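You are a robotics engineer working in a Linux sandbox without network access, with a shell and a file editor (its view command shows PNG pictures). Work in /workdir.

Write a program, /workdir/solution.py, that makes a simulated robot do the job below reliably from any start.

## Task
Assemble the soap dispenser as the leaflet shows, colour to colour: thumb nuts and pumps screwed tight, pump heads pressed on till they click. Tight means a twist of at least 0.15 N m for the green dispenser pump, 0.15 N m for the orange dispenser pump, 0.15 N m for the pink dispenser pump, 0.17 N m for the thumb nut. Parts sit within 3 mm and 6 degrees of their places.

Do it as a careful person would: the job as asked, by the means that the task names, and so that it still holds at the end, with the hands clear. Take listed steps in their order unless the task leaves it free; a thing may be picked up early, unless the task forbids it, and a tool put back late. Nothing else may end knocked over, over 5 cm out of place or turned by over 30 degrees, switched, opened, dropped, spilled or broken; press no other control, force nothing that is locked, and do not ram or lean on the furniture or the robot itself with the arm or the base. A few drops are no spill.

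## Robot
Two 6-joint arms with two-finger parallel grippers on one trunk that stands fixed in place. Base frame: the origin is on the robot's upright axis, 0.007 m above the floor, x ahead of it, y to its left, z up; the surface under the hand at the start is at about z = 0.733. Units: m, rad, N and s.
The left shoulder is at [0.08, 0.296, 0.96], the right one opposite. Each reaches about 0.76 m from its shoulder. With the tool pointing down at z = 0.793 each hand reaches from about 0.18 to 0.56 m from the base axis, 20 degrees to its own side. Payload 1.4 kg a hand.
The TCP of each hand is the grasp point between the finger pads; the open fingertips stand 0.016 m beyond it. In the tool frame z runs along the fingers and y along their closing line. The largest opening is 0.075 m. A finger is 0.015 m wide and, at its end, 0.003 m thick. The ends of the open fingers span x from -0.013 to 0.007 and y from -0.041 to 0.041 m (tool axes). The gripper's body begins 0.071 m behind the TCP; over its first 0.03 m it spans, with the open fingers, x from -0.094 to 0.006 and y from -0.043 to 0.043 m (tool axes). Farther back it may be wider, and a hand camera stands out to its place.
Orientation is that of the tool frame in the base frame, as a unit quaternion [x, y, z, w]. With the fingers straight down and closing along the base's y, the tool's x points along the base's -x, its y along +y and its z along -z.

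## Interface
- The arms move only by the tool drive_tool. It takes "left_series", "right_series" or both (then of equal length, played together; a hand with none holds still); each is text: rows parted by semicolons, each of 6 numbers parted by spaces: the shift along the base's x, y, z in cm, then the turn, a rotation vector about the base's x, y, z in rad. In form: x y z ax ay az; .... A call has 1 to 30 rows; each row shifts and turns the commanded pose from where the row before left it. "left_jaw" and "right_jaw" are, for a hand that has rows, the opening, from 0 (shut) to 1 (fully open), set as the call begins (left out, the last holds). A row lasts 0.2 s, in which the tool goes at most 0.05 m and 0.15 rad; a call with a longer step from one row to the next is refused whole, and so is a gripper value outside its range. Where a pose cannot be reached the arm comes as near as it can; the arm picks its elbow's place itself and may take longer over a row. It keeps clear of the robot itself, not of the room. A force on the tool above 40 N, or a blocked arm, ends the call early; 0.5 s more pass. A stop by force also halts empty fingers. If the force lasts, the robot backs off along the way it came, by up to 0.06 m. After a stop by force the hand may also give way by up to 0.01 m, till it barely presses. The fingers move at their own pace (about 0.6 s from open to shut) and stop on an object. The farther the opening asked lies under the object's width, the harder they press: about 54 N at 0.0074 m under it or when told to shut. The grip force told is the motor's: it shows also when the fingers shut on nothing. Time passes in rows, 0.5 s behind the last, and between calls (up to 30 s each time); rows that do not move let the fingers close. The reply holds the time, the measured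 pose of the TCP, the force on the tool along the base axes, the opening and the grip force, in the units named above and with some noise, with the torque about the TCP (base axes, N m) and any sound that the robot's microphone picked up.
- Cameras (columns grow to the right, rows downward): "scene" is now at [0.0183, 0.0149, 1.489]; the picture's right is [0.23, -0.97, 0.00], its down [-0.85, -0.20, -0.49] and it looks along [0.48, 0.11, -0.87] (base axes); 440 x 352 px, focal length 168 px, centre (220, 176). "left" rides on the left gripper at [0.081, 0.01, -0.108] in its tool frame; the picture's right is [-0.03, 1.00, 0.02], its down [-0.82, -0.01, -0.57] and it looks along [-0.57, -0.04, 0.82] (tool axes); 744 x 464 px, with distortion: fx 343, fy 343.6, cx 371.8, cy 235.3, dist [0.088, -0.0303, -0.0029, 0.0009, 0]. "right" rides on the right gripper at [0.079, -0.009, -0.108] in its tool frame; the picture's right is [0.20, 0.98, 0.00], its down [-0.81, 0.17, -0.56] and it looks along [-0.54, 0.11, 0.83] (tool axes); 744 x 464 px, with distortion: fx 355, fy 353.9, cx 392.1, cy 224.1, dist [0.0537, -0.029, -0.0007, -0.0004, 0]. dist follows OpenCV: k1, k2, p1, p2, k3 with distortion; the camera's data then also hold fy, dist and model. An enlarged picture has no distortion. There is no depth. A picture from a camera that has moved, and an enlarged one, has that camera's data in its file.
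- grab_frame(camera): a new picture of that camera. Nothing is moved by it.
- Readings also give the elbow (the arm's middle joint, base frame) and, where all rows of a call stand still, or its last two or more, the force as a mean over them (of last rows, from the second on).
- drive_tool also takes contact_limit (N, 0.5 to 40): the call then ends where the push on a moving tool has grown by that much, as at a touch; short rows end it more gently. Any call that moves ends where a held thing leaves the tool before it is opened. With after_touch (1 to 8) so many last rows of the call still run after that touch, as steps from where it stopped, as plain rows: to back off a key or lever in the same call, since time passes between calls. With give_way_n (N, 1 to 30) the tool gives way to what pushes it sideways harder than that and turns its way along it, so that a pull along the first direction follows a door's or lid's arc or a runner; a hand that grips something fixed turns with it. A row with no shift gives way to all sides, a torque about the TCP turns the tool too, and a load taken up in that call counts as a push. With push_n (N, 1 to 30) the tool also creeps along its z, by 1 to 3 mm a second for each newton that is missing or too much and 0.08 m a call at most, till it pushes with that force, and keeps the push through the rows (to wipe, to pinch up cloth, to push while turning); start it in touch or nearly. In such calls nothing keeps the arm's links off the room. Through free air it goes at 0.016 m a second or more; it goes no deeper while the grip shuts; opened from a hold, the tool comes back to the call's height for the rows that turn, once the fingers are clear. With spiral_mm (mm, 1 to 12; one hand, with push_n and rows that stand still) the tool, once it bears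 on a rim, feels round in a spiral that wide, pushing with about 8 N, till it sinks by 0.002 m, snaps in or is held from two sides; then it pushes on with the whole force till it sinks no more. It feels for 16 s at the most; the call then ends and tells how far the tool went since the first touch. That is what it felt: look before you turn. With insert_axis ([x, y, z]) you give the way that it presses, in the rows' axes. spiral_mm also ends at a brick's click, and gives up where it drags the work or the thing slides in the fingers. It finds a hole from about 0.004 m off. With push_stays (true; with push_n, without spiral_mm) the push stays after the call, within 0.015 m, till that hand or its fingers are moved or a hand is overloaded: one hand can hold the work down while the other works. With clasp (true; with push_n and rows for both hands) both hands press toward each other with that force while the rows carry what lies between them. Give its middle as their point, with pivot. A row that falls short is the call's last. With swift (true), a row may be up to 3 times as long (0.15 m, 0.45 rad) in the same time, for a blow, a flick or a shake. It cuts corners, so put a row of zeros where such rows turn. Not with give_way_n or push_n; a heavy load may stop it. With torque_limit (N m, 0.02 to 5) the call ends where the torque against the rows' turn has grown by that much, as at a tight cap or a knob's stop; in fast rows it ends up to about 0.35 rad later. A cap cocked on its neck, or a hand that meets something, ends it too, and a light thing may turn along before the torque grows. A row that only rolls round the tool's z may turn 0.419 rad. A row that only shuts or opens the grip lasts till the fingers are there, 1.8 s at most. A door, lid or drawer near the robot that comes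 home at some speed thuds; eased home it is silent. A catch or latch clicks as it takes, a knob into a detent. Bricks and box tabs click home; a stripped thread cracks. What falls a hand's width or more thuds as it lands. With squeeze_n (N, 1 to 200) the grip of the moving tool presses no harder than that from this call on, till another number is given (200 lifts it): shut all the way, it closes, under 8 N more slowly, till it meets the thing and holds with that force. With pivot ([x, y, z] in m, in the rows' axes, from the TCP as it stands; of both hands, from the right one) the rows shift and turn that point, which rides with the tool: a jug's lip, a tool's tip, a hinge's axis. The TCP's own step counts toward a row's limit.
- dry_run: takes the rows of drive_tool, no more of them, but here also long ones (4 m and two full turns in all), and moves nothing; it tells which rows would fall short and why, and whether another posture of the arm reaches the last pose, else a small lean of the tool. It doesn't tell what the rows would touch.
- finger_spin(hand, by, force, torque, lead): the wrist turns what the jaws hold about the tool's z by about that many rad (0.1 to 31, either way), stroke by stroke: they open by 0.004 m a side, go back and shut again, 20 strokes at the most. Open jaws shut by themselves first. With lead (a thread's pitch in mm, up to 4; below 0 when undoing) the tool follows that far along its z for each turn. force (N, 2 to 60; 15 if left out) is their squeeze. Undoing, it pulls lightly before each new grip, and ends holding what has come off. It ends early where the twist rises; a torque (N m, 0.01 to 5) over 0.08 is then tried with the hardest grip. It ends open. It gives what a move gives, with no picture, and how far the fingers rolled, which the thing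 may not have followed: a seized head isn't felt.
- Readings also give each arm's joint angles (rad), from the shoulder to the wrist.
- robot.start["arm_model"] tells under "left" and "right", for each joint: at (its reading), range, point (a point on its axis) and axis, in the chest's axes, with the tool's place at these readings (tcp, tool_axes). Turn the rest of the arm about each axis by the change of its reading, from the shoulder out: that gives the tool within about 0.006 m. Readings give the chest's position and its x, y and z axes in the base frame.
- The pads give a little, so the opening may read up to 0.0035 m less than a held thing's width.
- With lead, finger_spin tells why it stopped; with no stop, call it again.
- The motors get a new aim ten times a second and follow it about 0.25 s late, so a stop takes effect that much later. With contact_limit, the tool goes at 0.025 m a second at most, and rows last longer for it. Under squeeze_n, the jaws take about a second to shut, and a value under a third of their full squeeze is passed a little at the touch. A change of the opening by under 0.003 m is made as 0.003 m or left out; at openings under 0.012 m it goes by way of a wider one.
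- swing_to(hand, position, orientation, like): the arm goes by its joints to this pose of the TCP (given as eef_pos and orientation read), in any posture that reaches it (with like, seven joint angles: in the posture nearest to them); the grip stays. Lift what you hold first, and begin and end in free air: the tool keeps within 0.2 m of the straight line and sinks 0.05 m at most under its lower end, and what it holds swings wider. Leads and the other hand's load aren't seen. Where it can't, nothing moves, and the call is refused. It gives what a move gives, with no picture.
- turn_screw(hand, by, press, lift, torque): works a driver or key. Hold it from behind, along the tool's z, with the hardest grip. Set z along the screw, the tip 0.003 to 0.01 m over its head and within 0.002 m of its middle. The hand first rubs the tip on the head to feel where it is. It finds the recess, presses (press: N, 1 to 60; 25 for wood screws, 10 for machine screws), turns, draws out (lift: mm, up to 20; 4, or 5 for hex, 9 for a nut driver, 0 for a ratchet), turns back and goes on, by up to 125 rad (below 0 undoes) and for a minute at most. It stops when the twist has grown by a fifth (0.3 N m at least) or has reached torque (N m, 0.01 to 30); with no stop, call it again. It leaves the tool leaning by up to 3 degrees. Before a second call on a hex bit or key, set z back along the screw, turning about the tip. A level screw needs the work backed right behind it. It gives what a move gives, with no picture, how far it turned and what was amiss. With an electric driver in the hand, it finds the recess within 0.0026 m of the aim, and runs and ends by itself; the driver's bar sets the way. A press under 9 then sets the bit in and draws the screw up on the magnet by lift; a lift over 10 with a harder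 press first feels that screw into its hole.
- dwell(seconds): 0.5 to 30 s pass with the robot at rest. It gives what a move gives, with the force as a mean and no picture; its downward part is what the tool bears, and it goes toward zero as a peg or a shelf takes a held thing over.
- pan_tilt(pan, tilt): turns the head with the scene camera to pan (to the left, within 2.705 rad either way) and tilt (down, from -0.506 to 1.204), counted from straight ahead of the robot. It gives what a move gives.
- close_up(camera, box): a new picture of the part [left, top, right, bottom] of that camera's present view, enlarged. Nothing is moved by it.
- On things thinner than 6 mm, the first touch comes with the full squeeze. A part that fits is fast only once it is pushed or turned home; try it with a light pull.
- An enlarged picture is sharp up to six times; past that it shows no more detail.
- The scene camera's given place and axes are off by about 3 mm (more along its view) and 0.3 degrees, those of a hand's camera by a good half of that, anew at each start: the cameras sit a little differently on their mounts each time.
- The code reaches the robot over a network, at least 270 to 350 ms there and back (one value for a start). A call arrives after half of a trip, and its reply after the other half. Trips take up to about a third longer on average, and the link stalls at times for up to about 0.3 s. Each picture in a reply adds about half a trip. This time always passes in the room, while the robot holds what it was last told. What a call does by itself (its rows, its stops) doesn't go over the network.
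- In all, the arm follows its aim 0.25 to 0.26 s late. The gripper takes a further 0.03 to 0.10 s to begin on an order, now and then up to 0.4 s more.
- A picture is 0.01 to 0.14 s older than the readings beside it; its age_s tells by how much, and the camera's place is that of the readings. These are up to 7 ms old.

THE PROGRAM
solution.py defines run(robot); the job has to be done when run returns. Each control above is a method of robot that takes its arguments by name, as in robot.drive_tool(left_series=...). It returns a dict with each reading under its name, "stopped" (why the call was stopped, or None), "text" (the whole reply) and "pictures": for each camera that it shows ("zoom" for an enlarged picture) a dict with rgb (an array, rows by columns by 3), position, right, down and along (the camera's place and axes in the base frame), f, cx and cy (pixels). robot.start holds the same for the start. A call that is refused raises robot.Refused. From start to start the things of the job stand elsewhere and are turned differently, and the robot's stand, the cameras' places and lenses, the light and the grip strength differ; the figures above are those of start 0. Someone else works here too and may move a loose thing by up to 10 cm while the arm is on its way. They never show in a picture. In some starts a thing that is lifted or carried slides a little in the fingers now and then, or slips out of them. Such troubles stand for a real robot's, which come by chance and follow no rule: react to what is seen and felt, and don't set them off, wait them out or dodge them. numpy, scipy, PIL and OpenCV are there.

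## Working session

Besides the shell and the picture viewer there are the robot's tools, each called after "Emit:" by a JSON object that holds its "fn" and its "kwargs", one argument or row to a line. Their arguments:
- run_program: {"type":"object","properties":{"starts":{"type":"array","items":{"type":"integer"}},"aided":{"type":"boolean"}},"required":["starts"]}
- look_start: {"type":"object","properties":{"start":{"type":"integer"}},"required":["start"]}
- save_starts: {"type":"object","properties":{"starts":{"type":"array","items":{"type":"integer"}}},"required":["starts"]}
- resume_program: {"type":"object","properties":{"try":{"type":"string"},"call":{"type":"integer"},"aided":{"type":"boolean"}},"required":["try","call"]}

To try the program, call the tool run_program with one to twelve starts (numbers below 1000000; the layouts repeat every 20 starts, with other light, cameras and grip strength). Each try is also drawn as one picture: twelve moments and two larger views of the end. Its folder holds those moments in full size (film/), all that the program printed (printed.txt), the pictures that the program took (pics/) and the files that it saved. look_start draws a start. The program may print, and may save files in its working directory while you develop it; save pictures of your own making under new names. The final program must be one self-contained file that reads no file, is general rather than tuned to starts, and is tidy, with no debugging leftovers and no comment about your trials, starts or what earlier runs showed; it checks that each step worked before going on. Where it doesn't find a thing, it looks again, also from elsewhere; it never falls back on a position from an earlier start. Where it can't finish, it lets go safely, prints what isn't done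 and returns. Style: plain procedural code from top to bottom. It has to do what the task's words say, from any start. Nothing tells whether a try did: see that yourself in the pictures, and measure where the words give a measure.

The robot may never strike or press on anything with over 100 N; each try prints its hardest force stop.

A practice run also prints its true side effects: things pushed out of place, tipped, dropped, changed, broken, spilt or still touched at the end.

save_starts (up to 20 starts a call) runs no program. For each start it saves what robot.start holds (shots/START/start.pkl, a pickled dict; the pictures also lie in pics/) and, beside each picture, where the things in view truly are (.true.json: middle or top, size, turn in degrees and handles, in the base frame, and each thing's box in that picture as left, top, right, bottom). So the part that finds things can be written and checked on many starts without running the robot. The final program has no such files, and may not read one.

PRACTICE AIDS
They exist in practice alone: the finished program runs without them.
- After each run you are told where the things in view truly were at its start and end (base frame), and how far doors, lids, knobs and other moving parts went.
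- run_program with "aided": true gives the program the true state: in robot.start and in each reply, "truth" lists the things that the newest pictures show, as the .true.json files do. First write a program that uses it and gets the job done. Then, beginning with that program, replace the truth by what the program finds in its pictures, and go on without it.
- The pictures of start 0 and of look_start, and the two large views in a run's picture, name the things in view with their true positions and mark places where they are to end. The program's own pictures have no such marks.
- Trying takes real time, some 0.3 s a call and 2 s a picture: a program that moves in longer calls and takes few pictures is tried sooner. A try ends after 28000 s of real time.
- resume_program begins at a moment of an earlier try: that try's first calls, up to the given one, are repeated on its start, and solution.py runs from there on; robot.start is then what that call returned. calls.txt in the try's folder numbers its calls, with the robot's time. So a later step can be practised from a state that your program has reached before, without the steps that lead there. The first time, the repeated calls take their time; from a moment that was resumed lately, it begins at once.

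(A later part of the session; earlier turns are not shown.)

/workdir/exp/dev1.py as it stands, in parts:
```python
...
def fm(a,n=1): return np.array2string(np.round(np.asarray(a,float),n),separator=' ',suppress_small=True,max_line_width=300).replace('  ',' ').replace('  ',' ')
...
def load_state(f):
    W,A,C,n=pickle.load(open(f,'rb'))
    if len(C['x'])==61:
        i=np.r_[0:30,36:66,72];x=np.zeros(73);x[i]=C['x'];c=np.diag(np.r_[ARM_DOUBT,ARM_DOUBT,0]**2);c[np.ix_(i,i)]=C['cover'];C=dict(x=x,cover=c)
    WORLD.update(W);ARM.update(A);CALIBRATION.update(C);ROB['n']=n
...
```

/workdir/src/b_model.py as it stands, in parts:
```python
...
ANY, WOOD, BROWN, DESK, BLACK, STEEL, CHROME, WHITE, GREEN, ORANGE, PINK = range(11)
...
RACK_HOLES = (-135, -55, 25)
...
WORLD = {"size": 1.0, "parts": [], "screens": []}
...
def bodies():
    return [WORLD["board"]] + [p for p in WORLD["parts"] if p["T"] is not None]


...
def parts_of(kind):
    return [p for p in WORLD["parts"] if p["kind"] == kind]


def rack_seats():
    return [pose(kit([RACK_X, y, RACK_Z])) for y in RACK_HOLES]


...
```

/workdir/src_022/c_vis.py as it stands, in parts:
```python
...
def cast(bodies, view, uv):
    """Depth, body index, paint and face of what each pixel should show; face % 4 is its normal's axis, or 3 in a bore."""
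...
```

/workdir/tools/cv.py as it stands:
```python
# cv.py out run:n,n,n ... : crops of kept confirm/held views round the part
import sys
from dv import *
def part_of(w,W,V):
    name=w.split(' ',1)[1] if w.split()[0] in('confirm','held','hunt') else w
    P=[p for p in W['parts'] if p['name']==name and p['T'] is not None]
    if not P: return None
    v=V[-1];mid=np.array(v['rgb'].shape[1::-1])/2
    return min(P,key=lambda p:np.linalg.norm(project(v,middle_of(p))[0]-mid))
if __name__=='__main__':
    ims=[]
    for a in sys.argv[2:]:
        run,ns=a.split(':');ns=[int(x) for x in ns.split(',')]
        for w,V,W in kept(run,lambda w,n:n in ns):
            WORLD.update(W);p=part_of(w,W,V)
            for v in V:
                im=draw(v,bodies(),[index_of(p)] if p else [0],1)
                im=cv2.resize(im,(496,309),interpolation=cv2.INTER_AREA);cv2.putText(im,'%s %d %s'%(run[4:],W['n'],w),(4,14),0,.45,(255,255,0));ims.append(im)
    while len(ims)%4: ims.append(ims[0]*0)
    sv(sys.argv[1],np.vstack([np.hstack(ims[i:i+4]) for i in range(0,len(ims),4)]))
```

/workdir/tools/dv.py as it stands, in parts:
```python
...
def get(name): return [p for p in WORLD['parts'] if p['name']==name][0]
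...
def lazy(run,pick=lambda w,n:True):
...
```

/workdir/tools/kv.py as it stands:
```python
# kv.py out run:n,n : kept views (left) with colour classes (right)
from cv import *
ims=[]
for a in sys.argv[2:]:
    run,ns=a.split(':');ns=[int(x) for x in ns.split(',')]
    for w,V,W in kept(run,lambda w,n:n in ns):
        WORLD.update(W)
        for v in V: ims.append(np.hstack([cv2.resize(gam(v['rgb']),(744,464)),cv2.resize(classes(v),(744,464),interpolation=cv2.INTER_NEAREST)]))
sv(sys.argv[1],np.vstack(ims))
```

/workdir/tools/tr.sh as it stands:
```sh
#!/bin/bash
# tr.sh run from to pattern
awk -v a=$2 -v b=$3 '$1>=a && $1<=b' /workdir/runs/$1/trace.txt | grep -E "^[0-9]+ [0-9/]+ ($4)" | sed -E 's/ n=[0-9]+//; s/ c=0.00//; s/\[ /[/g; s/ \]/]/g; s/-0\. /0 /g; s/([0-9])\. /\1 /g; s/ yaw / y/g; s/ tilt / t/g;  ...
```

Emit:
{"fn": "run_program", "kwargs": {
  "starts": [401,402,405,406,409,414,418,419],
  "aided": true
}}

```text
start 401: the program ran to its end; ended at 1780 s after 1040 calls; force stops 0; side effects: none; picture: runs/023_start401/film.png
truly, at the start (base frame, m): green dispenser bottle middle [0.384, 0.16, 0.807], turned -179.0 degrees; orange dispenser bottle middle [0.38, -0.148, 0.807], turned -86.0 degrees; pink dispenser bottle middle [0.19, 0.138, 0.769], turned -53.0 degrees; lock bar middle [0.46, -0.091, 0.775], turned 145.0 degrees; green dispenser pump middle [0.626, -0.215, 0.807], turned 171.0 degrees; green pump head middle [0.432, -0.23, 0.769], turned -3.0 degrees; orange dispenser pump middle [0.68, -0.16, 0.807], turned -157.0 degrees; orange pump head middle [0.559, 0.016, 0.769], turned -134.0 degrees; pink dispenser pump middle [0.572, -0.27, 0.807], turned 117.0 degrees; pink pump head middle [0.283, -0.049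, 0.769], turned 116.0 degrees; thumb nut middle [0.328, 0.108, 0.767], turned 82.0 degrees; thumb nut middle [0.564, -0.326, 0.767], turned 105.0 degrees; dispenser holder middle [0.511, -0.028, 0.808], turned -44.0 degrees; dispenser board middle [0.474, -0.066, 0.779], turned -44.0 degrees; yellow t-shirt middle [0.317, 0.394, 0.774], its own corners (two of the hem, then the upper outer ends) [[0.26, 0.362, 0.748], [0.342, 0.321, 0.748], [0.383, 0.324, 0.748], [0.227, 0.42, 0.748]], the middle of its top edge [0.401, 0.451, 0.748], 20% lying open; dispenser leaflet middle [0.67, 0.211, 0.879], turned -45.0 degrees
truly, at the end (base frame, m): green dispenser bottle middle [0.466, 0.016, 0.811], turned 134.0 degrees; orange dispenser bottle middle [0.511, -0.028, 0.811], turned -46.0 degrees; pink dispenser bottle middle [0.557, -0.072, 0.811], turned -46.0 degrees; lock bar middle [0.513, -0.028, 0.844], turned 135.0 degrees; green dispenser pump middle [0.466, 0.016, 0.844], turned 19.0 degrees; green pump head middle [0.46, 0.011, 0.88], turned -45.0 degrees; orange dispenser pump middle [0.511, -0.028, 0.844], turned 62.0 degrees; orange pump head middle [0.505, -0.034, 0.881], turned -46.0 degrees; pink dispenser pump middle [0.557, -0.072, 0.844], turned -32.0 degrees; pink pump head middle [0.551, -0.078, 0.88], turned -44.0 degrees; thumb nut middle [0.428, 0.053, 0.856], turned -176.0 degrees; thumb nut middle [0.594, -0.109, 0.856], turned 121.0 degrees; yellow t-shirt middle [0.317, 0.394, 0.774], its own corners (two of the hem, then the upper outer ends) [[0.26, 0.362, 0.748], [0.342, 0.321, 0.748], [0.383, 0.324, 0.748], [0.227, 0.42, 0.748]], the middle of its top edge [0.401, 0.451, 0.748], 20% lying open; lock of locker twenty-six middle [0.089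, 0.514, 0.788], turned to 37.1 degrees (shut 0.0, open 90.0); dispenser board middle [0.474, -0.066, 0.779], turned -44.0 degrees
truly, parts that move: lock of locker twenty-six turns from 0 (shut) to 90 (open) degrees: 37.1 at the start, 37.1 to 37.1 on the way, 37.1 at the end
The dispenser is assembled.

start 402: the program ran to its end; ended at 2469 s after 1294 calls; force stops 0; side effects: none; picture: runs/023_start402/film.png
truly, at the start (base frame, m): green dispenser bottle middle [0.397, 0.272, 0.814], turned 87.0 degrees; orange dispenser bottle middle [0.334, 0.14, 0.814], turned 79.0 degrees; pink dispenser bottle middle [0.394, 0.181, 0.814], turned 152.0 degrees; lock bar middle [0.416, -0.041, 0.779], turned 128.0 degrees; green dispenser pump middle [0.651, -0.143, 0.813], turned -173.0 degrees; green pump head middle [0.263, 0.18, 0.773], turned -71.0 degrees; orange dispenser pump middle [0.522, -0.243, 0.813], turned -94.0 degrees; orange pump head middle [0.328, -0.014, 0.773], turned -3.0 degrees; pink dispenser pump middle [0.586, -0.193, 0.813], turned -168.0 degrees; pink pump head middle [0.302, -0.073, 0.773], turned 23.0 degrees; thumb nut middle [0.579, 0.087, 0.761], turned -51.0 degrees; thumb nut middle [0.419, -0.181, 0.771], turned 148.0 degrees; dispenser board middle [0.448, -0.016, 0.784], turned -52.0 degrees; dispenser holder middle [0.492, 0.019, 0.815], turned -52.0 degrees; yellow t-shirt middle [0.354, 0.462, 0.777], its own corners (two of the hem, then the upper outer ends) [[0.293, 0.437, 0.751], [0.37, 0.386, 0.751], [0.41, 0.383, 0.751], [0.269, 0.499, 0.751]], the middle of its top edge [0.445, 0.507, 0.751], 20% lying open; dispenser leaflet middle [0.711, 0.159, 0.882], turned -57.0 degrees
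truly, at the end (base frame, m): green dispenser bottle middle [0.449, 0.072, 0.818], turned 128.0 degrees; orange dispenser bottle middle [0.491, 0.019, 0.818], turned 126.0 degrees; pink dispenser bottle middle [0.533, -0.034, 0.818], turned 126.0 degrees; lock bar middle [0.49, 0.02, 0.853], turned 129.0 degrees; green dispenser pump middle [0.651, -0.143, 0.813], turned -173.0 degrees; green pump head middle [0.263, 0.18, 0.773], turned -71.0 degrees; orange dispenser pump middle [0.491, 0.019, 0.852], turned 77.0 degrees; orange pump head middle [0.328, -0.014, 0.773], turned -3.0 degrees; pink dispenser pump middle [0.533, -0.034, 0.852], turned -13.0 degrees; pink pump head middle [0.302, -0.073, 0.773], turned 23.0 degrees; thumb nut middle [0.567, -0.078, 0.865], turned 13.0 degrees; thumb nut middle [0.416, 0.115, 0.865], turned -93.0 degrees; yellow t-shirt middle [0.354, 0.462, 0.777], its own corners (two of the hem, then the upper outer ends) [[0.293, 0.437, 0.751], [0.37, 0.386, 0.751], [0.41, 0.383, 0.751], [0.269, 0.499, 0.751]], the middle of its top edge [0.445, 0.507, 0.751], 20% lying open; lock of locker twenty-six middle [0.144, 0.611, 0.791], turned to 16.9 degrees (shut 0.0, open 90.0)
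truly, parts that move: lock of locker twenty-six turns from 0 (shut) to 90 (open) degrees: 16.9 at the start, 16.9 to 16.9 on the way, 16.9 at the end
Trouble with the green pump: it isn't to be found
Trouble with the green pump: it isn't to be found
Trouble with the green pump: it isn't to be found
Trouble with the green pump: it isn't to be found
Trouble with the green pump: it isn't to be found
Trouble with the green pump: it isn't to be found
Trouble with the green pump: it isn't to be found
Trouble with the green pump: it isn't to be found
Trouble with the green pump: it isn't to be found
Stopped: not every pump could be fitted
Not done: green pump, green head, orange head, pink head

start 405: the program ran to its end; ended at 1822 s after 1057 calls; force stops 0; side effects: none; picture: runs/023_start405/film.png
truly, at the start (base frame, m): green dispenser bottle middle [0.263, 0.126, 0.8], turned 135.0 degrees; orange dispenser bottle middle [0.317, 0.327, 0.8], turned 29.0 degrees; pink dispenser bottle middle [0.268, 0.282, 0.8], turned -56.0 degrees; lock bar middle [0.399, 0.068, 0.766], turned 128.0 degrees; green dispenser pump middle [0.65, -0.035, 0.8], turned -83.0 degrees; green pump head middle [0.472, 0.246, 0.761], turned 124.0 degrees; orange dispenser pump middle [0.53, -0.14, 0.8], turned -148.0 degrees; orange pump head middle [0.372, 0.373, 0.761], turned 70.0 degrees; pink dispenser pump middle [0.59, -0.088, 0.8], turned -116.0 degrees; pink pump head middle [0.608, 0.152, 0.746], turned 124.0 degrees; thumb nut middle [0.362, -0.07, 0.751], turned 137.0 degrees; thumb nut middle [0.465, -0.155, 0.758], turned 120.0 degrees; dispenser holder middle [0.487, 0.113, 0.801], turned -49.0 degrees; dispenser board middle [0.446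, 0.077, 0.771], turned -49.0 degrees; dispenser leaflet middle [0.645, 0.341, 0.87], turned -47.0 degrees; yellow t-shirt middle [0.325, 0.548, 0.765], its own corners (two of the hem, then the upper outer ends) [[0.266, 0.52, 0.739], [0.345, 0.474, 0.739], [0.385, 0.473, 0.738], [0.237, 0.581, 0.738]], the middle of its top edge [0.413, 0.598, 0.739], 20% lying open
truly, at the end (base frame, m): green dispenser bottle middle [0.444, 0.162, 0.804], turned -51.0 degrees; orange dispenser bottle middle [0.487, 0.113, 0.804], turned 129.0 degrees; pink dispenser bottle middle [0.53, 0.063, 0.804], turned -51.0 degrees; lock bar middle [0.488, 0.112, 0.838], turned 130.0 degrees; green dispenser pump middle [0.444, 0.162, 0.837], turned -115.0 degrees; green pump head middle [0.438, 0.156, 0.875], turned -48.0 degrees; orange dispenser pump middle [0.487, 0.113, 0.837], turned 180.0 degrees; orange pump head middle [0.481, 0.107, 0.875], turned -48.0 degrees; pink dispenser pump middle [0.53, 0.063, 0.837], turned -163.0 degrees; pink pump head middle [0.524, 0.057, 0.875], turned -49.0 degrees; thumb nut middle [0.565, 0.022, 0.85], turned -145.0 degrees; thumb nut middle [0.409, 0.203, 0.85], turned 57.0 degrees; yellow t-shirt middle [0.325, 0.548, 0.765], its own corners (two of the hem, then the upper outer ends) [[0.266, 0.52, 0.739], [0.345, 0.474, 0.739], [0.385, 0.473, 0.738], [0.237, 0.581, 0.738]], the middle of its top edge [0.413, 0.598, 0.739], 20% lying open
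truly, parts that move: lock of locker twenty-six turns from 0 (shut) to 90 (open) degrees: 38.9 at the start, 38.9 to 38.9 on the way, 38.9 at the end
Trouble with the nut: it has slid too far in the fingers
The dispenser is assembled.

start 406: the program ran to its end; ended at 1616 s after 1014 calls; force stops 0; side effects: none; picture: runs/023_start406/film.png
truly, at the start (base frame, m): green dispenser bottle middle [0.206, 0.145, 0.804], turned -3.0 degrees; orange dispenser bottle middle [0.52, 0.186, 0.804], turned -103.0 degrees; pink dispenser bottle middle [0.61, 0.075, 0.804], turned 145.0 degrees; lock bar middle [0.429, 0.025, 0.769], turned 138.0 degrees; green dispenser pump middle [0.601, -0.117, 0.803], turned 21.0 degrees; green pump head middle [0.569, 0.143, 0.764], turned 86.0 degrees; orange dispenser pump middle [0.54, -0.172, 0.803], turned 85.0 degrees; orange pump head middle [0.282, 0.105, 0.764], turned 62.0 degrees; pink dispenser pump middle [0.662, -0.063, 0.803], turned -23.0 degrees; pink pump head middle [0.422, 0.268, 0.764], turned -170.0 degrees; thumb nut middle [0.335, -0.07, 0.751], turned 135.0 degrees; thumb nut middle [0.538, -0.102, 0.761], turned -125.0 degrees; dispenser holder middle [0.493, 0.088, 0.805], turned -48.0 degrees; dispenser board middle [0.452, 0.05, 0.774], turned -48.0 degrees; yellow t-shirt middle [0.327, 0.521, 0.767], its own corners (two of the hem, then the upper outer ends) [[0.268, 0.492, 0.741], [0.347, 0.446, 0.741], [0.388, 0.446, 0.741], [0.239, 0.553, 0.741]], the middle of its top edge [0.415, 0.572, 0.741], 20% lying open; dispenser leaflet middle [0.702, 0.24, 0.872], turned -48.0 degrees
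truly, at the end (base frame, m): green dispenser bottle middle [0.449, 0.138, 0.808], turned -51.0 degrees; orange dispenser bottle middle [0.493, 0.088, 0.808], turned -50.0 degrees; pink dispenser bottle middle [0.538, 0.037, 0.808], turned 129.0 degrees; lock bar middle [0.495, 0.087, 0.843], turned 132.0 degrees; green pump head middle [0.442, 0.132, 0.881], turned -48.0 degrees; orange dispenser pump middle [0.493, 0.088, 0.842], turned -27.0 degrees; orange pump head middle [0.487, 0.082, 0.881], turned -48.0 degrees; pink dispenser pump middle [0.538, 0.037, 0.842], turned -178.0 degrees; pink pump head middle [0.531, 0.032, 0.881], turned -49.0 degrees; thumb nut middle [0.574, -0.004, 0.855], turned -174.0 degrees; thumb nut middle [0.412, 0.18, 0.855], turned 95.0 degrees; yellow t-shirt middle [0.327, 0.521, 0.767], its own corners (two of the hem, then the upper outer ends) [[0.268, 0.492, 0.741], [0.347, 0.446, 0.741], [0.388, 0.446, 0.741], [0.239, 0.553, 0.741]], the middle of its top edge [0.415, 0.572, 0.741], 20% lying open
truly, parts that move: lock of locker twenty-six turns from 0 (shut) to 90 (open) degrees: 54.7 at the start, 54.7 to 54.7 on the way, 54.7 at the end
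The dispenser is assembled.

start 409: the program ran to its end; ended at 2045 s after 1171 calls; force stops 0; side effects: none; picture: runs/023_start409/film.png
truly, at the start (base frame, m): green dispenser bottle middle [0.279, 0.178, 0.796], turned 179.0 degrees; orange dispenser bottle middle [0.657, 0.151, 0.796], turned 86.0 degrees; pink dispenser bottle middle [0.296, 0.254, 0.796], turned -37.0 degrees; lock bar middle [0.473, 0.058, 0.763], turned 141.0 degrees; green dispenser pump middle [0.688, -0.065, 0.796], turned -114.0 degrees; green pump head middle [0.527, 0.223, 0.757], turned -152.0 degrees; orange dispenser pump middle [0.638, -0.127, 0.796], turned 139.0 degrees; orange pump head middle [0.278, 0.125, 0.757], turned -146.0 degrees; pink dispenser pump middle [0.738, -0.003, 0.796], turned -34.0 degrees; pink pump head middle [0.332, 0.052, 0.757], turned 18.0 degrees; thumb nut middle [0.511, -0.065, 0.755], turned 135.0 degrees; thumb nut middle [0.718, 0.041, 0.755], turned -21.0 degrees; dispenser holder middle [0.553, 0.115, 0.797], turned -39.0 degrees; dispenser board middle [0.518, 0.072, 0.767], turned -39.0 degrees; yellow t-shirt middle [0.319, 0.517, 0.762], its own corners (two of the hem, then the upper outer ends) [[0.266, 0.479, 0.735], [0.352, 0.446, 0.735], [0.392, 0.453, 0.735], [0.228, 0.534, 0.735]], the middle of its top edge [0.398, 0.581, 0.735], 20% lying open
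truly, at the end (base frame, m): green dispenser bottle middle [0.501, 0.156, 0.8], turned -40.0 degrees; orange dispenser bottle middle [0.552, 0.115, 0.8], turned -41.0 degrees; pink dispenser bottle middle [0.603, 0.074, 0.8], turned -41.0 degrees; lock bar middle [0.551, 0.116, 0.834], turned 141.0 degrees; green dispenser pump middle [0.501, 0.156, 0.834], turned -42.0 degrees; green pump head middle [0.496, 0.149, 0.871], turned -39.0 degrees; orange dispenser pump middle [0.552, 0.115, 0.834], turned -167.0 degrees; orange pump head middle [0.546, 0.108, 0.871], turned -38.0 degrees; pink dispenser pump middle [0.603, 0.074, 0.834], turned 5.0 degrees; pink pump head middle [0.597, 0.067, 0.871], turned -38.0 degrees; thumb nut middle [0.645, 0.04, 0.846], turned -4.0 degrees; thumb nut middle [0.459, 0.19, 0.846], turned -85.0 degrees; yellow t-shirt middle [0.319, 0.517, 0.762], its own corners (two of the hem, then the upper outer ends) [[0.266, 0.479, 0.735], [0.352, 0.446, 0.735], [0.392, 0.453, 0.735], [0.228, 0.534, 0.735]], the middle of its top edge [0.398, 0.581, 0.735], 20% lying open; key of locker twenty-six middle [0.069, 0.601, 0.775], turned -42.0 degrees; lock of locker twenty-six middle [0.081, 0.615, 0.775], turned to 61.0 degrees (shut 0.0, open 90.0)
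truly, parts that move: lock of locker twenty-six turns from 0 (shut) to 90 (open) degrees: 61 at the start, 61 to 61 on the way, 61 at the end
Trouble with the nut: stopped in row 5 (left hand): the held thing left the tool; the commanded pose is now the measured one
Trouble with the orange bottle: it isn't where it was expected
Trouble with the orange bottle: it isn't where it was expected
The dispenser is assembled.

start 414: the program ran to its end; ended at 1762 s after 1056 calls; force stops 0; side effects: none; picture: runs/023_start414/film.png
truly, at the start (base frame, m): green dispenser bottle middle [0.426, 0.379, 0.77], turned 36.0 degrees; orange dispenser bottle middle [0.376, 0.215, 0.807], turned 23.0 degrees; pink dispenser bottle middle [0.236, 0.229, 0.807], turned -91.0 degrees; lock bar middle [0.415, 0.015, 0.775], turned 136.0 degrees; green dispenser pump middle [0.514, -0.162, 0.807], turned 154.0 degrees; green pump head middle [0.403, -0.071, 0.77], turned 135.0 degrees; orange dispenser pump middle [0.573, -0.115, 0.807], turned 71.0 degrees; orange pump head middle [0.287, 0.189, 0.77], turned -40.0 degrees; pink dispenser pump middle [0.632, -0.068, 0.807], turned -129.0 degrees; pink pump head middle [0.503, 0.218, 0.758], turned -27.0 degrees; thumb nut middle [0.596, 0.104, 0.761], turned 144.0 degrees; thumb nut middle [0.557, -0.077, 0.768], turned 149.0 degrees; dispenser holder middle [0.486, 0.08, 0.808], turned -52.0 degrees; yellow t-shirt middle [0.35, 0.525, 0.776], its own corners (two of the hem, then the upper outer ends) [[0.289, 0.501, 0.75], [0.366, 0.45, 0.75], [0.407, 0.447, 0.749], [0.265, 0.563, 0.749]], the middle of its top edge [0.441, 0.571, 0.75], 20% lying open; dispenser board middle [0.445, 0.048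, 0.78], turned -52.0 degrees; dispenser leaflet middle [0.654, 0.289, 0.881], turned -58.0 degrees
truly, at the end (base frame, m): green dispenser bottle middle [0.447, 0.13, 0.811], turned 128.0 degrees; orange dispenser bottle middle [0.486, 0.081, 0.811], turned -54.0 degrees; pink dispenser bottle middle [0.524, 0.031, 0.811], turned -54.0 degrees; lock bar middle [0.487, 0.08, 0.843], turned 128.0 degrees; green dispenser pump middle [0.447, 0.13, 0.843], turned 124.0 degrees; green pump head middle [0.44, 0.125, 0.879], turned -52.0 degrees; orange dispenser pump middle [0.486, 0.081, 0.843], turned 23.0 degrees; orange pump head middle [0.48, 0.076, 0.879], turned -52.0 degrees; pink dispenser pump middle [0.524, 0.031, 0.843], turned 67.0 degrees; pink pump head middle [0.517, 0.026, 0.879], turned -52.0 degrees; thumb nut middle [0.416, 0.17, 0.855], turned 174.0 degrees; thumb nut middle [0.555, -0.009, 0.855], turned 11.0 degrees; yellow t-shirt middle [0.35, 0.525, 0.776], its own corners (two of the hem, then the upper outer ends) [[0.289, 0.501, 0.75], [0.366, 0.45, 0.75], [0.407, 0.447, 0.749], [0.265, 0.563, 0.749]], the middle of its top edge [0.441, 0.571, 0.75], 20% lying open
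The dispenser is assembled.

start 418: the program ran to its end; ended at 2145 s after 1249 calls; force stops 1, the hardest at 40 N; side effects: none; picture: runs/023_start418/film.png
truly, at the start (base frame, m): green dispenser bottle middle [0.482, 0.133, 0.791], turned -90.0 degrees; orange dispenser bottle middle [0.676, -0.082, 0.791], turned 36.0 degrees; pink dispenser bottle middle [0.298, 0.023, 0.791], turned 101.0 degrees; lock bar middle [0.498, -0.113, 0.759], turned 128.0 degrees; green dispenser pump middle [0.577, -0.284, 0.79], turned -71.0 degrees; green pump head middle [0.357, 0.188, 0.742], turned 28.0 degrees; orange dispenser pump middle [0.653, -0.25, 0.79], turned -52.0 degrees; orange pump head middle [0.342, -0.114, 0.74], turned -71.0 degrees; pink dispenser pump middle [0.711, -0.204, 0.79], turned -52.0 degrees; pink pump head middle [0.312, -0.075, 0.742], turned 26.0 degrees; thumb nut middle [0.393, -0.085, 0.752], turned 168.0 degrees; thumb nut middle [0.591, -0.361, 0.752], turned 145.0 degrees; dispenser board middle [0.527, -0.09, 0.763], turned -52.0 degrees; dispenser holder middle [0.566, -0.058, 0.792], turned -52.0 degrees; yellow t-shirt middle [0.429, 0.387, 0.76], its own corners (two of the hem, then the upper outer ends) [[0.369, 0.362, 0.734], [0.445, 0.311, 0.734], [0.486, 0.309, 0.733], [0.344, 0.424, 0.733]], the middle of its top edge [0.52, 0.432, 0.734], 20% lying open
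truly, at the end (base frame, m): green dispenser bottle middle [0.528, -0.01, 0.794], turned -51.0 degrees; orange dispenser bottle middle [0.566, -0.058, 0.794], turned 127.0 degrees; pink dispenser bottle middle [0.605, -0.106, 0.794], turned 127.0 degrees; lock bar middle [0.567, -0.059, 0.826], turned 128.0 degrees; green dispenser pump middle [0.528, -0.01, 0.825], turned -60.0 degrees; green pump head middle [0.523, -0.015, 0.861], turned -50.0 degrees; orange dispenser pump middle [0.566, -0.058, 0.825], turned 42.0 degrees; orange pump head middle [0.56, -0.063, 0.861], turned -52.0 degrees; pink dispenser pump middle [0.605, -0.106, 0.825], turned 103.0 degrees; pink pump head middle [0.598, -0.111, 0.861], turned -51.0 degrees; thumb nut middle [0.497, 0.028, 0.837], turned -97.0 degrees; thumb nut middle [0.636, -0.145, 0.837], turned 52.0 degrees; yellow t-shirt middle [0.429, 0.387, 0.76], its own corners (two of the hem, then the upper outer ends) [[0.369, 0.362, 0.734], [0.445, 0.311, 0.734], [0.486, 0.309, 0.733], [0.344, 0.424, 0.733]], the middle of its top edge [0.52, 0.432, 0.734], 20% lying open; key of locker twenty-six middle [0.204, 0.524, 0.774], turned -57.0 degrees; lock of locker twenty-six middle [0.218, 0.534, 0.774], turned to 72.3 degrees (shut 0.0, open 90.0)
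truly, parts that move: lock of locker twenty-six turns from 0 (shut) to 90 (open) degrees: 72.3 at the start, 72.3 to 72.3 on the way, 72.3 at the end
Trouble with the green pump: it isn't where it was expected
The dispenser is assembled.

start 419: the program ran to its end; ended at 1946 s after 1170 calls; force stops 0; side effects: none; picture: runs/023_start419/film.png
truly, at the start (base frame, m): green dispenser bottle middle [0.275, 0.15, 0.803], turned 118.0 degrees; orange dispenser bottle middle [0.4, 0.168, 0.803], turned 18.0 degrees; pink dispenser bottle middle [0.563, 0.1, 0.771], turned 47.0 degrees; lock bar middle [0.37, -0.002, 0.771], turned 141.0 degrees; green dispenser pump middle [0.482, -0.198, 0.803], turned -46.0 degrees; green pump head middle [0.232, 0.222, 0.766], turned -78.0 degrees; orange dispenser pump middle [0.591, -0.092, 0.803], turned -104.0 degrees; orange pump head middle [0.292, -0.055, 0.766], turned 1.0 degrees; pink dispenser pump middle [0.537, -0.145, 0.803], turned -57.0 degrees; pink pump head middle [0.211, 0.013, 0.766], turned 178.0 degrees; thumb nut middle [0.356, -0.138, 0.763], turned 9.0 degrees; thumb nut middle [0.387, -0.171, 0.763], turned -17.0 degrees; dispenser holder middle [0.429, 0.042, 0.804], turned -46.0 degrees; dispenser board middle [0.391, 0.005, 0.775], turned -46.0 degrees; dispenser leaflet middle [0.606, 0.26, 0.876], turned -52.0 degrees; yellow t-shirt middle [0.247, 0.47, 0.771], its own corners (two of the hem, then the upper outer ends) [[0.189, 0.439, 0.745], [0.27, 0.397, 0.745], [0.311, 0.398, 0.744], [0.158, 0.499, 0.744]], the middle of its top edge [0.333, 0.525, 0.745], 20% lying open
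truly, at the end (base frame, m): green dispenser bottle middle [0.385, 0.087, 0.807], turned -48.0 degrees; orange dispenser bottle middle [0.429, 0.042, 0.807], turned 132.0 degrees; pink dispenser bottle middle [0.472, -0.004, 0.807], turned -48.0 degrees; lock bar middle [0.429, 0.041, 0.839], turned 134.0 degrees; green dispenser pump middle [0.385, 0.087, 0.839], turned 130.0 degrees; green pump head middle [0.38, 0.081, 0.875], turned -46.0 degrees; orange dispenser pump middle [0.429, 0.042, 0.839], turned 71.0 degrees; orange pump head middle [0.423, 0.036, 0.875], turned -46.0 degrees; pink dispenser pump middle [0.472, -0.004, 0.839], turned -34.0 degrees; pink pump head middle [0.466, -0.009, 0.875], turned -46.0 degrees; thumb nut middle [0.35, 0.124, 0.851], turned -145.0 degrees; thumb nut middle [0.508, -0.041, 0.851], turned 138.0 degrees; yellow t-shirt middle [0.247, 0.47, 0.771], its own corners (two of the hem, then the upper outer ends) [[0.189, 0.439, 0.745], [0.27, 0.397, 0.745], [0.311, 0.398, 0.744], [0.158, 0.499, 0.744]], the middle of its top edge [0.333, 0.525, 0.745], 20% lying open
truly, parts that move: lock of locker twenty-six turns from 0 (shut) to 90 (open) degrees: 86.2 at the start, 86.2 to 86.2 on the way, 86.2 at the end
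Trouble with the nut: the hand doesn't get round it
Trouble with the orange pump: the fingers didn't close on it as they should
Trouble with the orange pump: the fingers didn't close on it as they should
Trouble with the orange pump: the fingers didn't close on it as they should
The dispenser is assembled.
```

```bash
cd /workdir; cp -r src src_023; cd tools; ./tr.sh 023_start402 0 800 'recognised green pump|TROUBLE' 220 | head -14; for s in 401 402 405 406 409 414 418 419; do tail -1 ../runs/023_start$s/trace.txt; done
```

```text
11 recognised green pump (4) 0.35 0.34 [-254.1 -75.5 15.5] y-98 t90.0 | -0.01 0.18 [-281.4 -77 15.5] y81 t90.0 TRUE [227.1 25.7 50.4] y-121 t0
735 recognised green pump (0) 
737 recognised green pump (2) 1.05 0.80 [226.9 27.2 50.5] y0 t0.0 TRUE [227.1 25.7 50.4] y-121 t0
742 recognised green pump (4) 0.03 0.13 [181.5 -22.3 50.4] y0 t0.0 | -0.20 0.13 [193.6 -47.4 70.9] y-164 t90.0 TRUE [227.1 25.7 50.4] y-121 t0
744 recognised green pump (4) 0.02 0.15 [183.5 -26.4 50.4] y-0 t0.0 | -0.13 0.24 [195.1 -47 71.] y-179 t90.0 TRUE [227.1 25.7 50.4] y-121 t0
744 recognised green pump (0) 
746 recognised green pump (0) 
749 recognised green pump (0) 
753 recognised green pump (0) 
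756 recognised green pump (0) 
760 recognised green pump (3) -1.26 0.21 [-474.6 -32.9 2.6] y-9 t90.0 | -1.37 0.24 [-488.1 -37.9 2.6] y19 t90.0 TRUE [227.1 25.7 50.4] y-121 t0
763 recognised green pump (0) 
767 recognised green pump (0) 
770 recognised green pump (0) 
1032 1776/4323 STATE end
1286 2458/4342 STATE end
1050 1819/4296 STATE end
1006 1613/3985 STATE end
1163 2041/5209 STATE end
1050 1759/4468 STATE end
1241 2140/5058 STATE end
1163 1942/4513 STATE end
```

```bash
cd /workdir/tools; rm /tmp/a.png; python3 kv.py /tmp/a.png 023_start402:11,737,742 && python3 -c "
import cv2;a=cv2.imread('/tmp/a.png');cv2.imwrite('/tmp/a.png',cv2.resize(a,None,fx=.75,fy=.75,interpolation=cv2.INTER_AREA))"; ./tr.sh 023_start402 735 745 '.' 200 | grep -v 'recognised [op]'
```

```text
735 recognised green pump (0) 
735 recognised green head (16) 1.93 0.78 [-270.9 -82.7 10.8] y-17 t0.0 | 1.67 0.65 [-271.9 -83.4 10.8] y156 t180.0 TRUE [-269.7 -81.9 10.1] y-19 t0
737 locate right found=0.69 far=0.4 [-0.2 -0.1 -0.2][0 0 -0.1]
737 recognised green pump (2) 1.05 0.80 [226.9 27.2 50.5] y0 t0.0 TRUE [227.1 25.7 50.4] y-121 t0
740 locate right found=0.70 far=1.4 [-0.7 0.3 -0.8][-0.2 0.2 -0.2]
742 locate right found=0.69 far=2.5 [1.9 1.5 -1.2][0.1 0.1 0.]
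742 recognised green pump (4) 0.03 0.13 [181.5 -22.3 50.4] y0 t0.0 | -0.20 0.13 [193.6 -47.4 70.9] y-164 t90.0 TRUE [227.1 25.7 50.4] y-121 t0
744 locate right found=0.87 far=0.7 [0.6 0 -0.5][-0.1 0.1 -0.]
744 recognised green pump (4) 0.02 0.15 [183.5 -26.4 50.4] y-0 t0.0 | -0.13 0.24 [195.1 -47 71.] y-179 t90.0 TRUE [227.1 25.7 50.4] y-121 t0
744 recognised green pump (0) 
```

View /tmp/a.png

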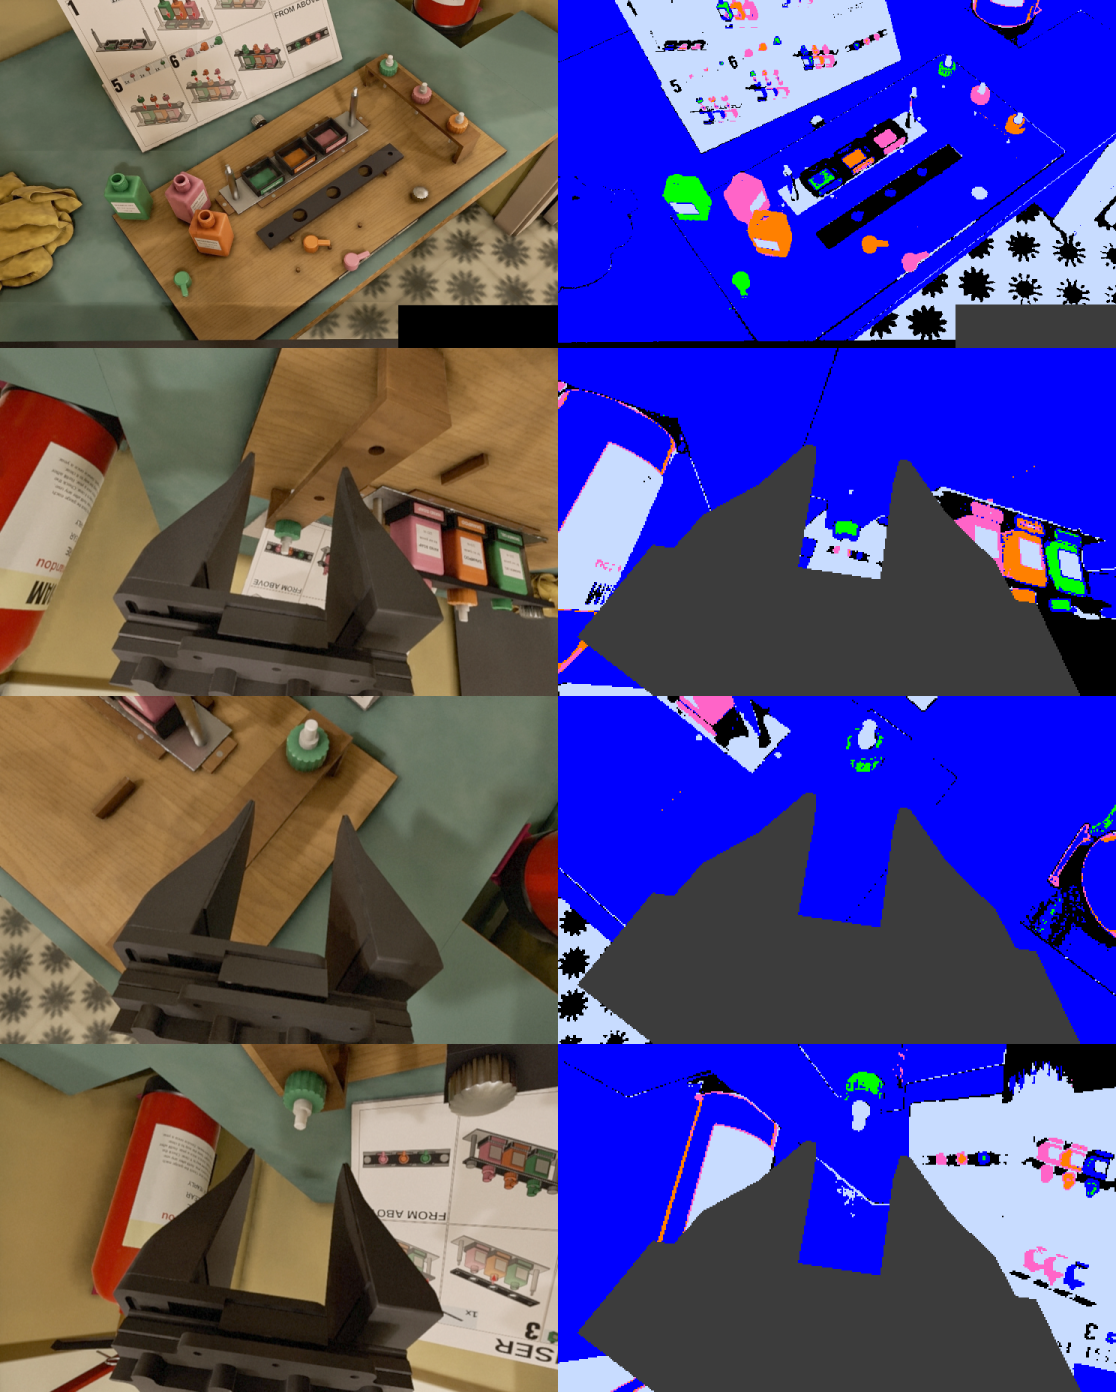

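```bash
cd /workdir/tools; sed -n '1,30p' ../src/b_model.py | cut -c1-200; sed -n '/^def profiles/,/^def align/p' ../src/c_vis.py; cat > tone.py <<'E'
import dv,sys,re,os
from dv import *
from multiprocessing import Pool
def tones(v):
    shown=v['hidden'][::2,::2]==0;uv=np.argwhere(shown)[:,::-1]*2
    B=bodies();d,who,paint,face=np.concatenate([cast(B+WORLD['screens'],v,s) for s in np.array_split(uv,12)],1)
    r,g,b=np.log(v['soft'][::2,::2][shown]+6).T;t=np.c_[r-g,g-b,(r+g)/2];wood=(paint==WOOD)&(face%4==2)
    w=np.median(np.r_[t[wood],np.tile([0.37,0.57,4.58],(400,1))],0)
    def core(m):
        M=np.zeros(shown.shape,np.uint8);M[shown]=m;return cv2.erode(M,np.ones((3,3)))[shown]>0
    out={'wood':w[None],'desk':(t-w)[core(paint==DESK)]}
    for i,p in enumerate(B[1:],1): out[p['name']]=(t-w)[core((who==i)&(paint==p['paint']))]
    return out
def one(run):
    S=None;P={}
    for w,V,W in lazy(run,lambda w,n:w=='survey' and n<30): S=V[0];W0=W;break
    if S is None: return None
    f='/workdir/runs/%s/state_cal.pkl'%run
    if not os.path.exists(f): return None
    load_state(f)
    if run=='023_start402': [p for p in parts_of('pump') if p['paint']==GREEN][0]['T']=rack_seats()[int(np.argmax(RACK_HOLES))]
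    return run,tones(S)
if __name__=='__main__':
    runs=[os.path.basename(os.path.dirname(f)) for f in sorted(glob.glob('/workdir/runs/%s/views.pkl'%sys.argv[1]))]
    R=[r for r in Pool(2).map(one,runs,1) if r];pickle.dump(R,open('/tmp/tones.pkl','wb'))
    K=['wood','desk','green pump','green head','green bottle']
    print(K)
    for run,o in R: print(run[9:],*[fm(np.median(o[k],0),2) if len(o.get(k,[])) else '-' for k in K])
E
python3 tone.py '0[12][123-9]*' | sed 's/0\././g'
```

```text
# ---------------------------------------------------------------- the kit

ANY, WOOD, BROWN, DESK, BLACK, STEEL, CHROME, WHITE, GREEN, ORANGE, PINK = range(11)
COLOURS = {GREEN: "green", ORANGE: "orange", PINK: "pink"}
PAINT = np.array([[80, 70, 50], [112, 72, 32], [75, 42, 18], [50, 70, 55], [22, 19, 16], [105, 92, 72],
                  [95, 82, 65], [175, 158, 135], [38, 95, 45], [160, 66, 20], [160, 80, 80]], float)
BOX, ROD, HOLE, DOME = range(4)
POCKET_PITCH, POST_X, FLOOR_Z, SHOULDER_Z, STUD_Z, RACK_X, RACK_Z, DESK_Z = 66, 120, 3.5, 83.8, 101.5, 220, 53.8, -12.5
BAR_TOP, PUMP_Z, HEAD_Z = 91.7, 92.7, 115
RACK_HOLES = (-135, -55, 25)
CONTENTS = {"bottle": COLOURS, "bar": [BLACK], "pump": COLOURS, "head": COLOURS, "nut": [CHROME, CHROME]}
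# Heights (mm) over its seat at which a part meets the rim of its counterpart, and at which it comes to rest on it.
DROPS = {"bottle": (20, 0), "bar": (18, 0), "nut": (10, 5.8), "pump": (10.5, 7.1), "head": (12.3, 9.8)}

# The world frame stands on the board under the holder's middle: x along the holder, y to the leaflet.
WORLD = {"size": 1.0, "parts": [], "screens": []}
WORK_AREA = np.array([[-0.43, -0.24], [0.38, 0.19]])


def box(paint, x, y, z, rounding=0.0):
    ends = np.array([x, y, z], float)
    return [BOX, paint, *ends.mean(1), *np.abs(ends[:, 1] - ends[:, 0]) / 2, rounding]


def rod(paint, x, y, z, radius, rounding=0.0, kind=ROD):
    return [kind, paint, x, y, (z[0] + z[1]) / 2, radius, radius, (z[1] - z[0]) / 2, rounding]


def profiles(view, edges, uv, reach):
    """How much the picture looks like each expected edge, at whole pixels along its normal."""
    n = edges["normal"]
    line = (uv[:, None] + np.arange(-reach - 1, reach + 2)[:, None] * n[:, None]).astype(np.float32)
    along = (n[:, None, ::-1] * [-1.5, 1.5]).astype(np.float32)
    strip = sum(cv2.remap(view["soft"], line + s * along, None, cv2.INTER_LINEAR, borderMode=cv2.BORDER_REPLICATE)
                for s in (-1, 0, 1)) / 3
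    step = strip[:, 2:] - strip[:, :-2]
    seen = step / (cv2.blur(strip, (7, 1))[:, 1:-1] + 10) @ OPPONENT.T
    a, b = edges["paints"].T
    strength, agree = np.linalg.norm(seen, axis=2), 0
    for light, trust in ((1, 1), (0.5, 0.7), (0.2, 0.5)):
        paints = np.log(np.r_[PAINT[:GREEN], light * PAINT[GREEN:]] + 10)
        wanted = unit((paints[b] - paints[a]) @ OPPONENT.T)
        agree = np.maximum(agree, trust * np.clip((seen * wanted[:, None]).sum(2) / (strength + 1e-6) + 0.15, 0, 1) ** 2)
    unsure = (a == b) | np.isin(a, (ANY, CHROME)) | np.isin(b, (ANY, CHROME))
    score = np.where(unsure[:, None], 0.6, agree) * strength ** 2 / (strength ** 2 + 0.2 ** 2)
    return score.astype(np.float32), np.linalg.norm(step, axis=2)


def candidates(score, slope, count=3):
    """Sub-pixel offsets and scores of the best few steps in each profile."""
    a, b, c = slope[:, :-2], slope[:, 1:-1], slope[:, 2:]
    worth = np.where((b >= a) & (b > c), score[:, 1:-1] * np.sqrt(b / (b.max(1, keepdims=True) + 1e-6)), 0)
    offset = np.arange(b.shape[1]) - (b.shape[1] - 1) / 2 + np.clip((a - c) / np.minimum(2 * (a - 2 * b + c), -1e-6), -1, 1)
    best = np.argsort(-worth, axis=1)[:, :count]
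    return np.take_along_axis(offset, best, 1), np.take_along_axis(worth, best, 1)


def spread(shift, turn):
    """Square root of the covariance of a nudge, from its deviations in m and in degrees."""
    return np.diag(np.r_[np.broadcast_to(shift, 3), np.radians(np.broadcast_to(turn, 3))])


def edge_rates(view, edges, X, pivot):
    """Pixels that each edge moves along its normal for a nudge of its body about the pivot."""
    uv, depth = project(view, X)
    n = edges["normal"]
    g = np.c_[n * view["f"], -(n * (uv - view["c"])).sum(1)] / depth[:, None] @ view["T"][:3, :3].T
    return np.c_[g, np.cross(X - pivot, g)]


def search(score, rates, start, width):
    """The most likely step, in deviations, by repeated sampling of the edge profiles."""
    rng = np.random.default_rng(0)
    pick = rng.permutation(len(score))[:450]
    score, rates = score[pick], rates[pick].astype(np.float32)
    reach = (score.shape[1] - 1) // 2
    rows = np.arange(len(score)) * score.shape[1]
    mean, cover = np.zeros(len(start)), np.eye(len(start)) * width ** 2
    for _ in range(9):
        blur = np.clip(0.22 * np.sqrt(np.median(((rates @ cover) * rates).sum(1))), 0.8, 6)
        table = cv2.GaussianBlur(cv2.dilate(score, np.ones((1, 2 * int(blur) + 1))), (0, 1), blur)
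        table[:, [0, -1]] = table.mean()
        steps = rng.multivariate_normal(mean, cover, 700).astype(np.float32)
        at = np.clip(steps @ rates.T + reach + 0.5, 0, 2 * reach).astype(int)
        merit = table.ravel()[rows + at].mean(1) - 0.002 * ((steps + start) ** 2).sum(1)
        best = steps[np.argsort(-merit)[:25]]
        mean, cover = best[:10].mean(0), 0.9 * np.cov(best.T) + 0.1 * cover
    return mean


def align(views, bodies, wanted, moving, pivot, root, coarse=1.0):
['wood', 'desk', 'green pump', 'green head', 'green bottle']
0 [.42 .69 4.56] [-.59 -.45 -.29] [-.95 -.16 -.24] [-1.03 -.1 -.08] [-.98 -.1 -.43]
11 [.35 .58 4.47] [-.49 -.48 -.18] [-.95 .19 -.61] [-.92 . -.18] [-1.01 .1 -.51]
12 [.27 .5 4.5 ] [-.47 -.29 -.41] [-.87 .03 -.23] [-.87 .06 .14] [-.89 .11 -.36]
101 [.39 .45 4.46] [-.6 -.29 -.18] [-1.04 .32 -.76] [-.97 .11 .03] [-.97 .27 -.37]
102 [.34 .52 4.59] [-.58 -.35 -.21] [-1.01 .18 -.37] [-.94 .01 -.05] [-1.02 .17 -.41]
105 [.32 .6 4.64] [-.44 -.4 -.51] [-.85 -.06 -.25] [-.79 -. -.41] [-.76 .01 -.6 ]
109 [.32 .66 4.75] [-.52 -.44 -.31] [-.91 -.1 -.62] [-.88 -.13 -.17] [-.95 -.09 -.53]
111 [.34 .53 4.54] [-.52 -.24 -.39] [-.93 .16 -.54] [-.91 .01 -.2 ] [-.95 .25 -.43]
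112 [.39 .46 4.57] [-.56 -.15 -.31] [-.9 .23 -.16] [-.97 .19 .08] [-.95 .36 -.34]
114 [.29 .59 4.41] [-.55 -.31 -.32] [-.9 .08 -.11] [-.96 .17 .1 ] [-.96 .18 -.16]
118 [.31 .67 4.59] [-.45 -.51 -.29] [-.82 .01 -.4 ] [-.82 -.09 -.49] [-.86 -.04 -.38]
203 [.38 .48 4.57] [-.51 -.3 -.44] [-.9 .12 -.3 ] [-.97 .14 -.15] [-.85 .15 -.49]
204 [.34 .49 4.48] [-.55 -.21 -.34] [-.9 .13 -.45] [-.91 .11 -.04] [-.85 .13 -.26]
206 [.41 .38 4.77] [-.5 -.28 -.17] [-.93 .13 -.2 ] [-.89 .14 -.06] [-.86 .19 -.57]
208 [.29 .55 4.41] [-.61 -.43 -.27] [-.97 .09 -.54] [-1.04 -.06 -. ] [-.98 .06 -.5 ]
209 [.36 .54 4.63] [-.52 -.35 -.22] [-.91 .12 -.66] [-.83 -.07 -.04] [-.89 .03 -.42]
210 [.34 .5 4.59] [-.61 -.31 -.45] [-1. .03 -.33] [-.95 -.03 -.04] [-1. .05 -.39]
215 [.33 .51 4.39] [-.62 -.4 -.4 ] [-.99 .12 -.33] [-.97 .13 -.15] [-1. .24 -.51]
217 [.4 .47 4.47] [-.51 -.25 -.16] [-.89 .15 -.28] [-.93 .16 -.13] [-.91 .35 -.73]
303 [.26 .58 4.68] [-.44 -.42 -.13] [-.86 .01 -.17] [-.8 -.02 -.01] [-.84 .01 -.44]
304 [.47 .42 4.52] [-.58 -.27 -.32] [-.91 .22 -.43] [-.9 .18 -.12] [-.88 .14 -.35]
306 [.36 .61 4.67] [-.5 -.37 -.42] [-.95 .01 -.36] [-.96 .12 -.12] [-.94 .2 -.74]
308 [.33 .37 4.47] [-.43 -.28 -.34] [-.84 .18 -.53] [-.84 .1 . ] [-.78 .12 -.5 ]
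309 [.4 .55 4.64] [-.45 -.45 -.33] [-.91 .13 -.64] [-.79 -.12 -.12] [-.82 -.07 -.45]
310 [.27 .54 4.83] [-.44 -.32 -.33] [-.9 .08 -.36] [-.85 . -.01] [-.87 .07 -.4 ]
315 [.36 .61 4.57] [-.48 -.5 -.41] [-.97 -.03 -.39] [-.93 -.02 -.2 ] [-.92 .02 -.5 ]
317 [.36 .55 4.77] [-.45 -.36 -.25] [-.89 .02 -.33] [-.91 -.02 -.2 ] [-.84 .12 -.71]
401 [.44 .71 4.93] [-.57 -.48 -.32] [-.98 .07 -.63] [-.98 -.07 .04] [-1.05 .14 -.44]
402 [.43 .78 4.57] [-.55 -.51 -.23] [-.91 -.2 -.39] [-.92 -.17 -.02] [-.94 -.05 -.49]
405 [.37 .35 4.97] [-.51 -.19 -.35] [-.87 .14 -.28] [-.79 .21 -.29] [-.81 .22 -.5 ]
406 [.35 .51 4.78] [-.55 -.26 -.3 ] [-.94 .07 -.27] [-.94 .05 -.17] [-.9 .07 -.6 ]
409 [.32 .6 4.63] [-.5 -.42 -.22] [-.95 .05 -.5 ] [-.85 -.07 -.07] [-.88 -.06 -.39]
414 [.38 .58 4.59] [-.53 -.36 -.28] [-.98 .11 -.17] [-.92 .03 .04] [-.96 .05 -.13]
418 [.38 .71 4.52] [-.56 -.4 -.26] [-.98 .14 -.57] [-1.08 .11 -.65] [-1.1 .13 -.51]
419 [.43 .68 4.45] [-.54 -.43 -.05] [-.9 .01 -.23] [-1. -.01 -.07] [-.93 .06 -.34]
```

```bash
cd /workdir/tools; ls -t; grep -l 'TONE\|minimize' *.py; sed -n '/^def part_shape/,/^def new_part/p' ../src/b_model.py
```

```text
tone.py
dry.py
t1.py
replay.py
s9.py
nutt.py
kv.py
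q_.py
hy.py
calfit.py
calset.py
reg.py
stress.py
st.py
hfit.py
dv.py
herr.py
why.py
neg.py
cv.py
tr.sh
nutv.py
ev.py
ed.py
tones2.py
tones.py
sum17.py
t5.py
t4.py
t3.py
t2.py
ba.py
ortho.py
ld.py
lay.py
mont.py
tones.py
tones2.py
def part_shape(kind, paint):
    """A part's solids; z runs up from its seat and its front faces -y."""
    if kind == "bottle":
        return solids([box(paint, span(0, 23), span(0, 19), (0, 79.8), 4.1), rod(paint, 0, 0, (79.8, 99.7), 10.05, 0.7),
                       box(WHITE, span(0, 17.1), (-19.3, -19), (27.7, 61.4)),
                       box(WHITE, span(0, 17.1), (19, 19.3), (27.7, 61.4)), rod(paint, 0, 0, (5, 99.7), 6.8, kind=HOLE)])
    if kind == "bar":
        return solids([box(BLACK, span(0, 135), span(0, 17), (0, 7.9))]
                      + [rod(BLACK, i * POCKET_PITCH, 0, (0, 7.9), 11.6, kind=HOLE) for i in (-1, 0, 1)]
                      + [rod(BLACK, x, 0, (0, 7.9), 4, kind=HOLE) for x in (-POST_X, POST_X)])
    if kind == "nut":
        return solids([rod(CHROME, 0, 0, (0, 13.6), 11.9, 0.9), rod(BLACK, 0, 0, (0, 11), 3.6, kind=HOLE),
                       rod(CHROME, 0, 0, (13.6, 14.9), 9.3, kind=DOME), rod(CHROME, 0, 0, (14.9, 16.2), 7, kind=DOME)])
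    if kind == "pump":
        return solids([rod(paint, 0, 0, (0, 15.1), 15, 0.7), rod(WHITE, 0, 0, (-43.7, 0), 2.6),
                       rod(WHITE, 0, 0, (15.1, 22.3), 6.5), rod(WHITE, 0, 0, (22.3, 33.8), 4, 0.5)])
    return solids([rod(paint, 0, 0, (0, 18.8), 11), rod(paint, 0, 0, (20.6, 21), 9),
                   box(paint, span(0, 4), (-28, -6), (12.9, 19.7), 1.8), rod(paint, 0, 0, (0, 12), 5.2, kind=HOLE)])


def new_part(kind, paint):
```

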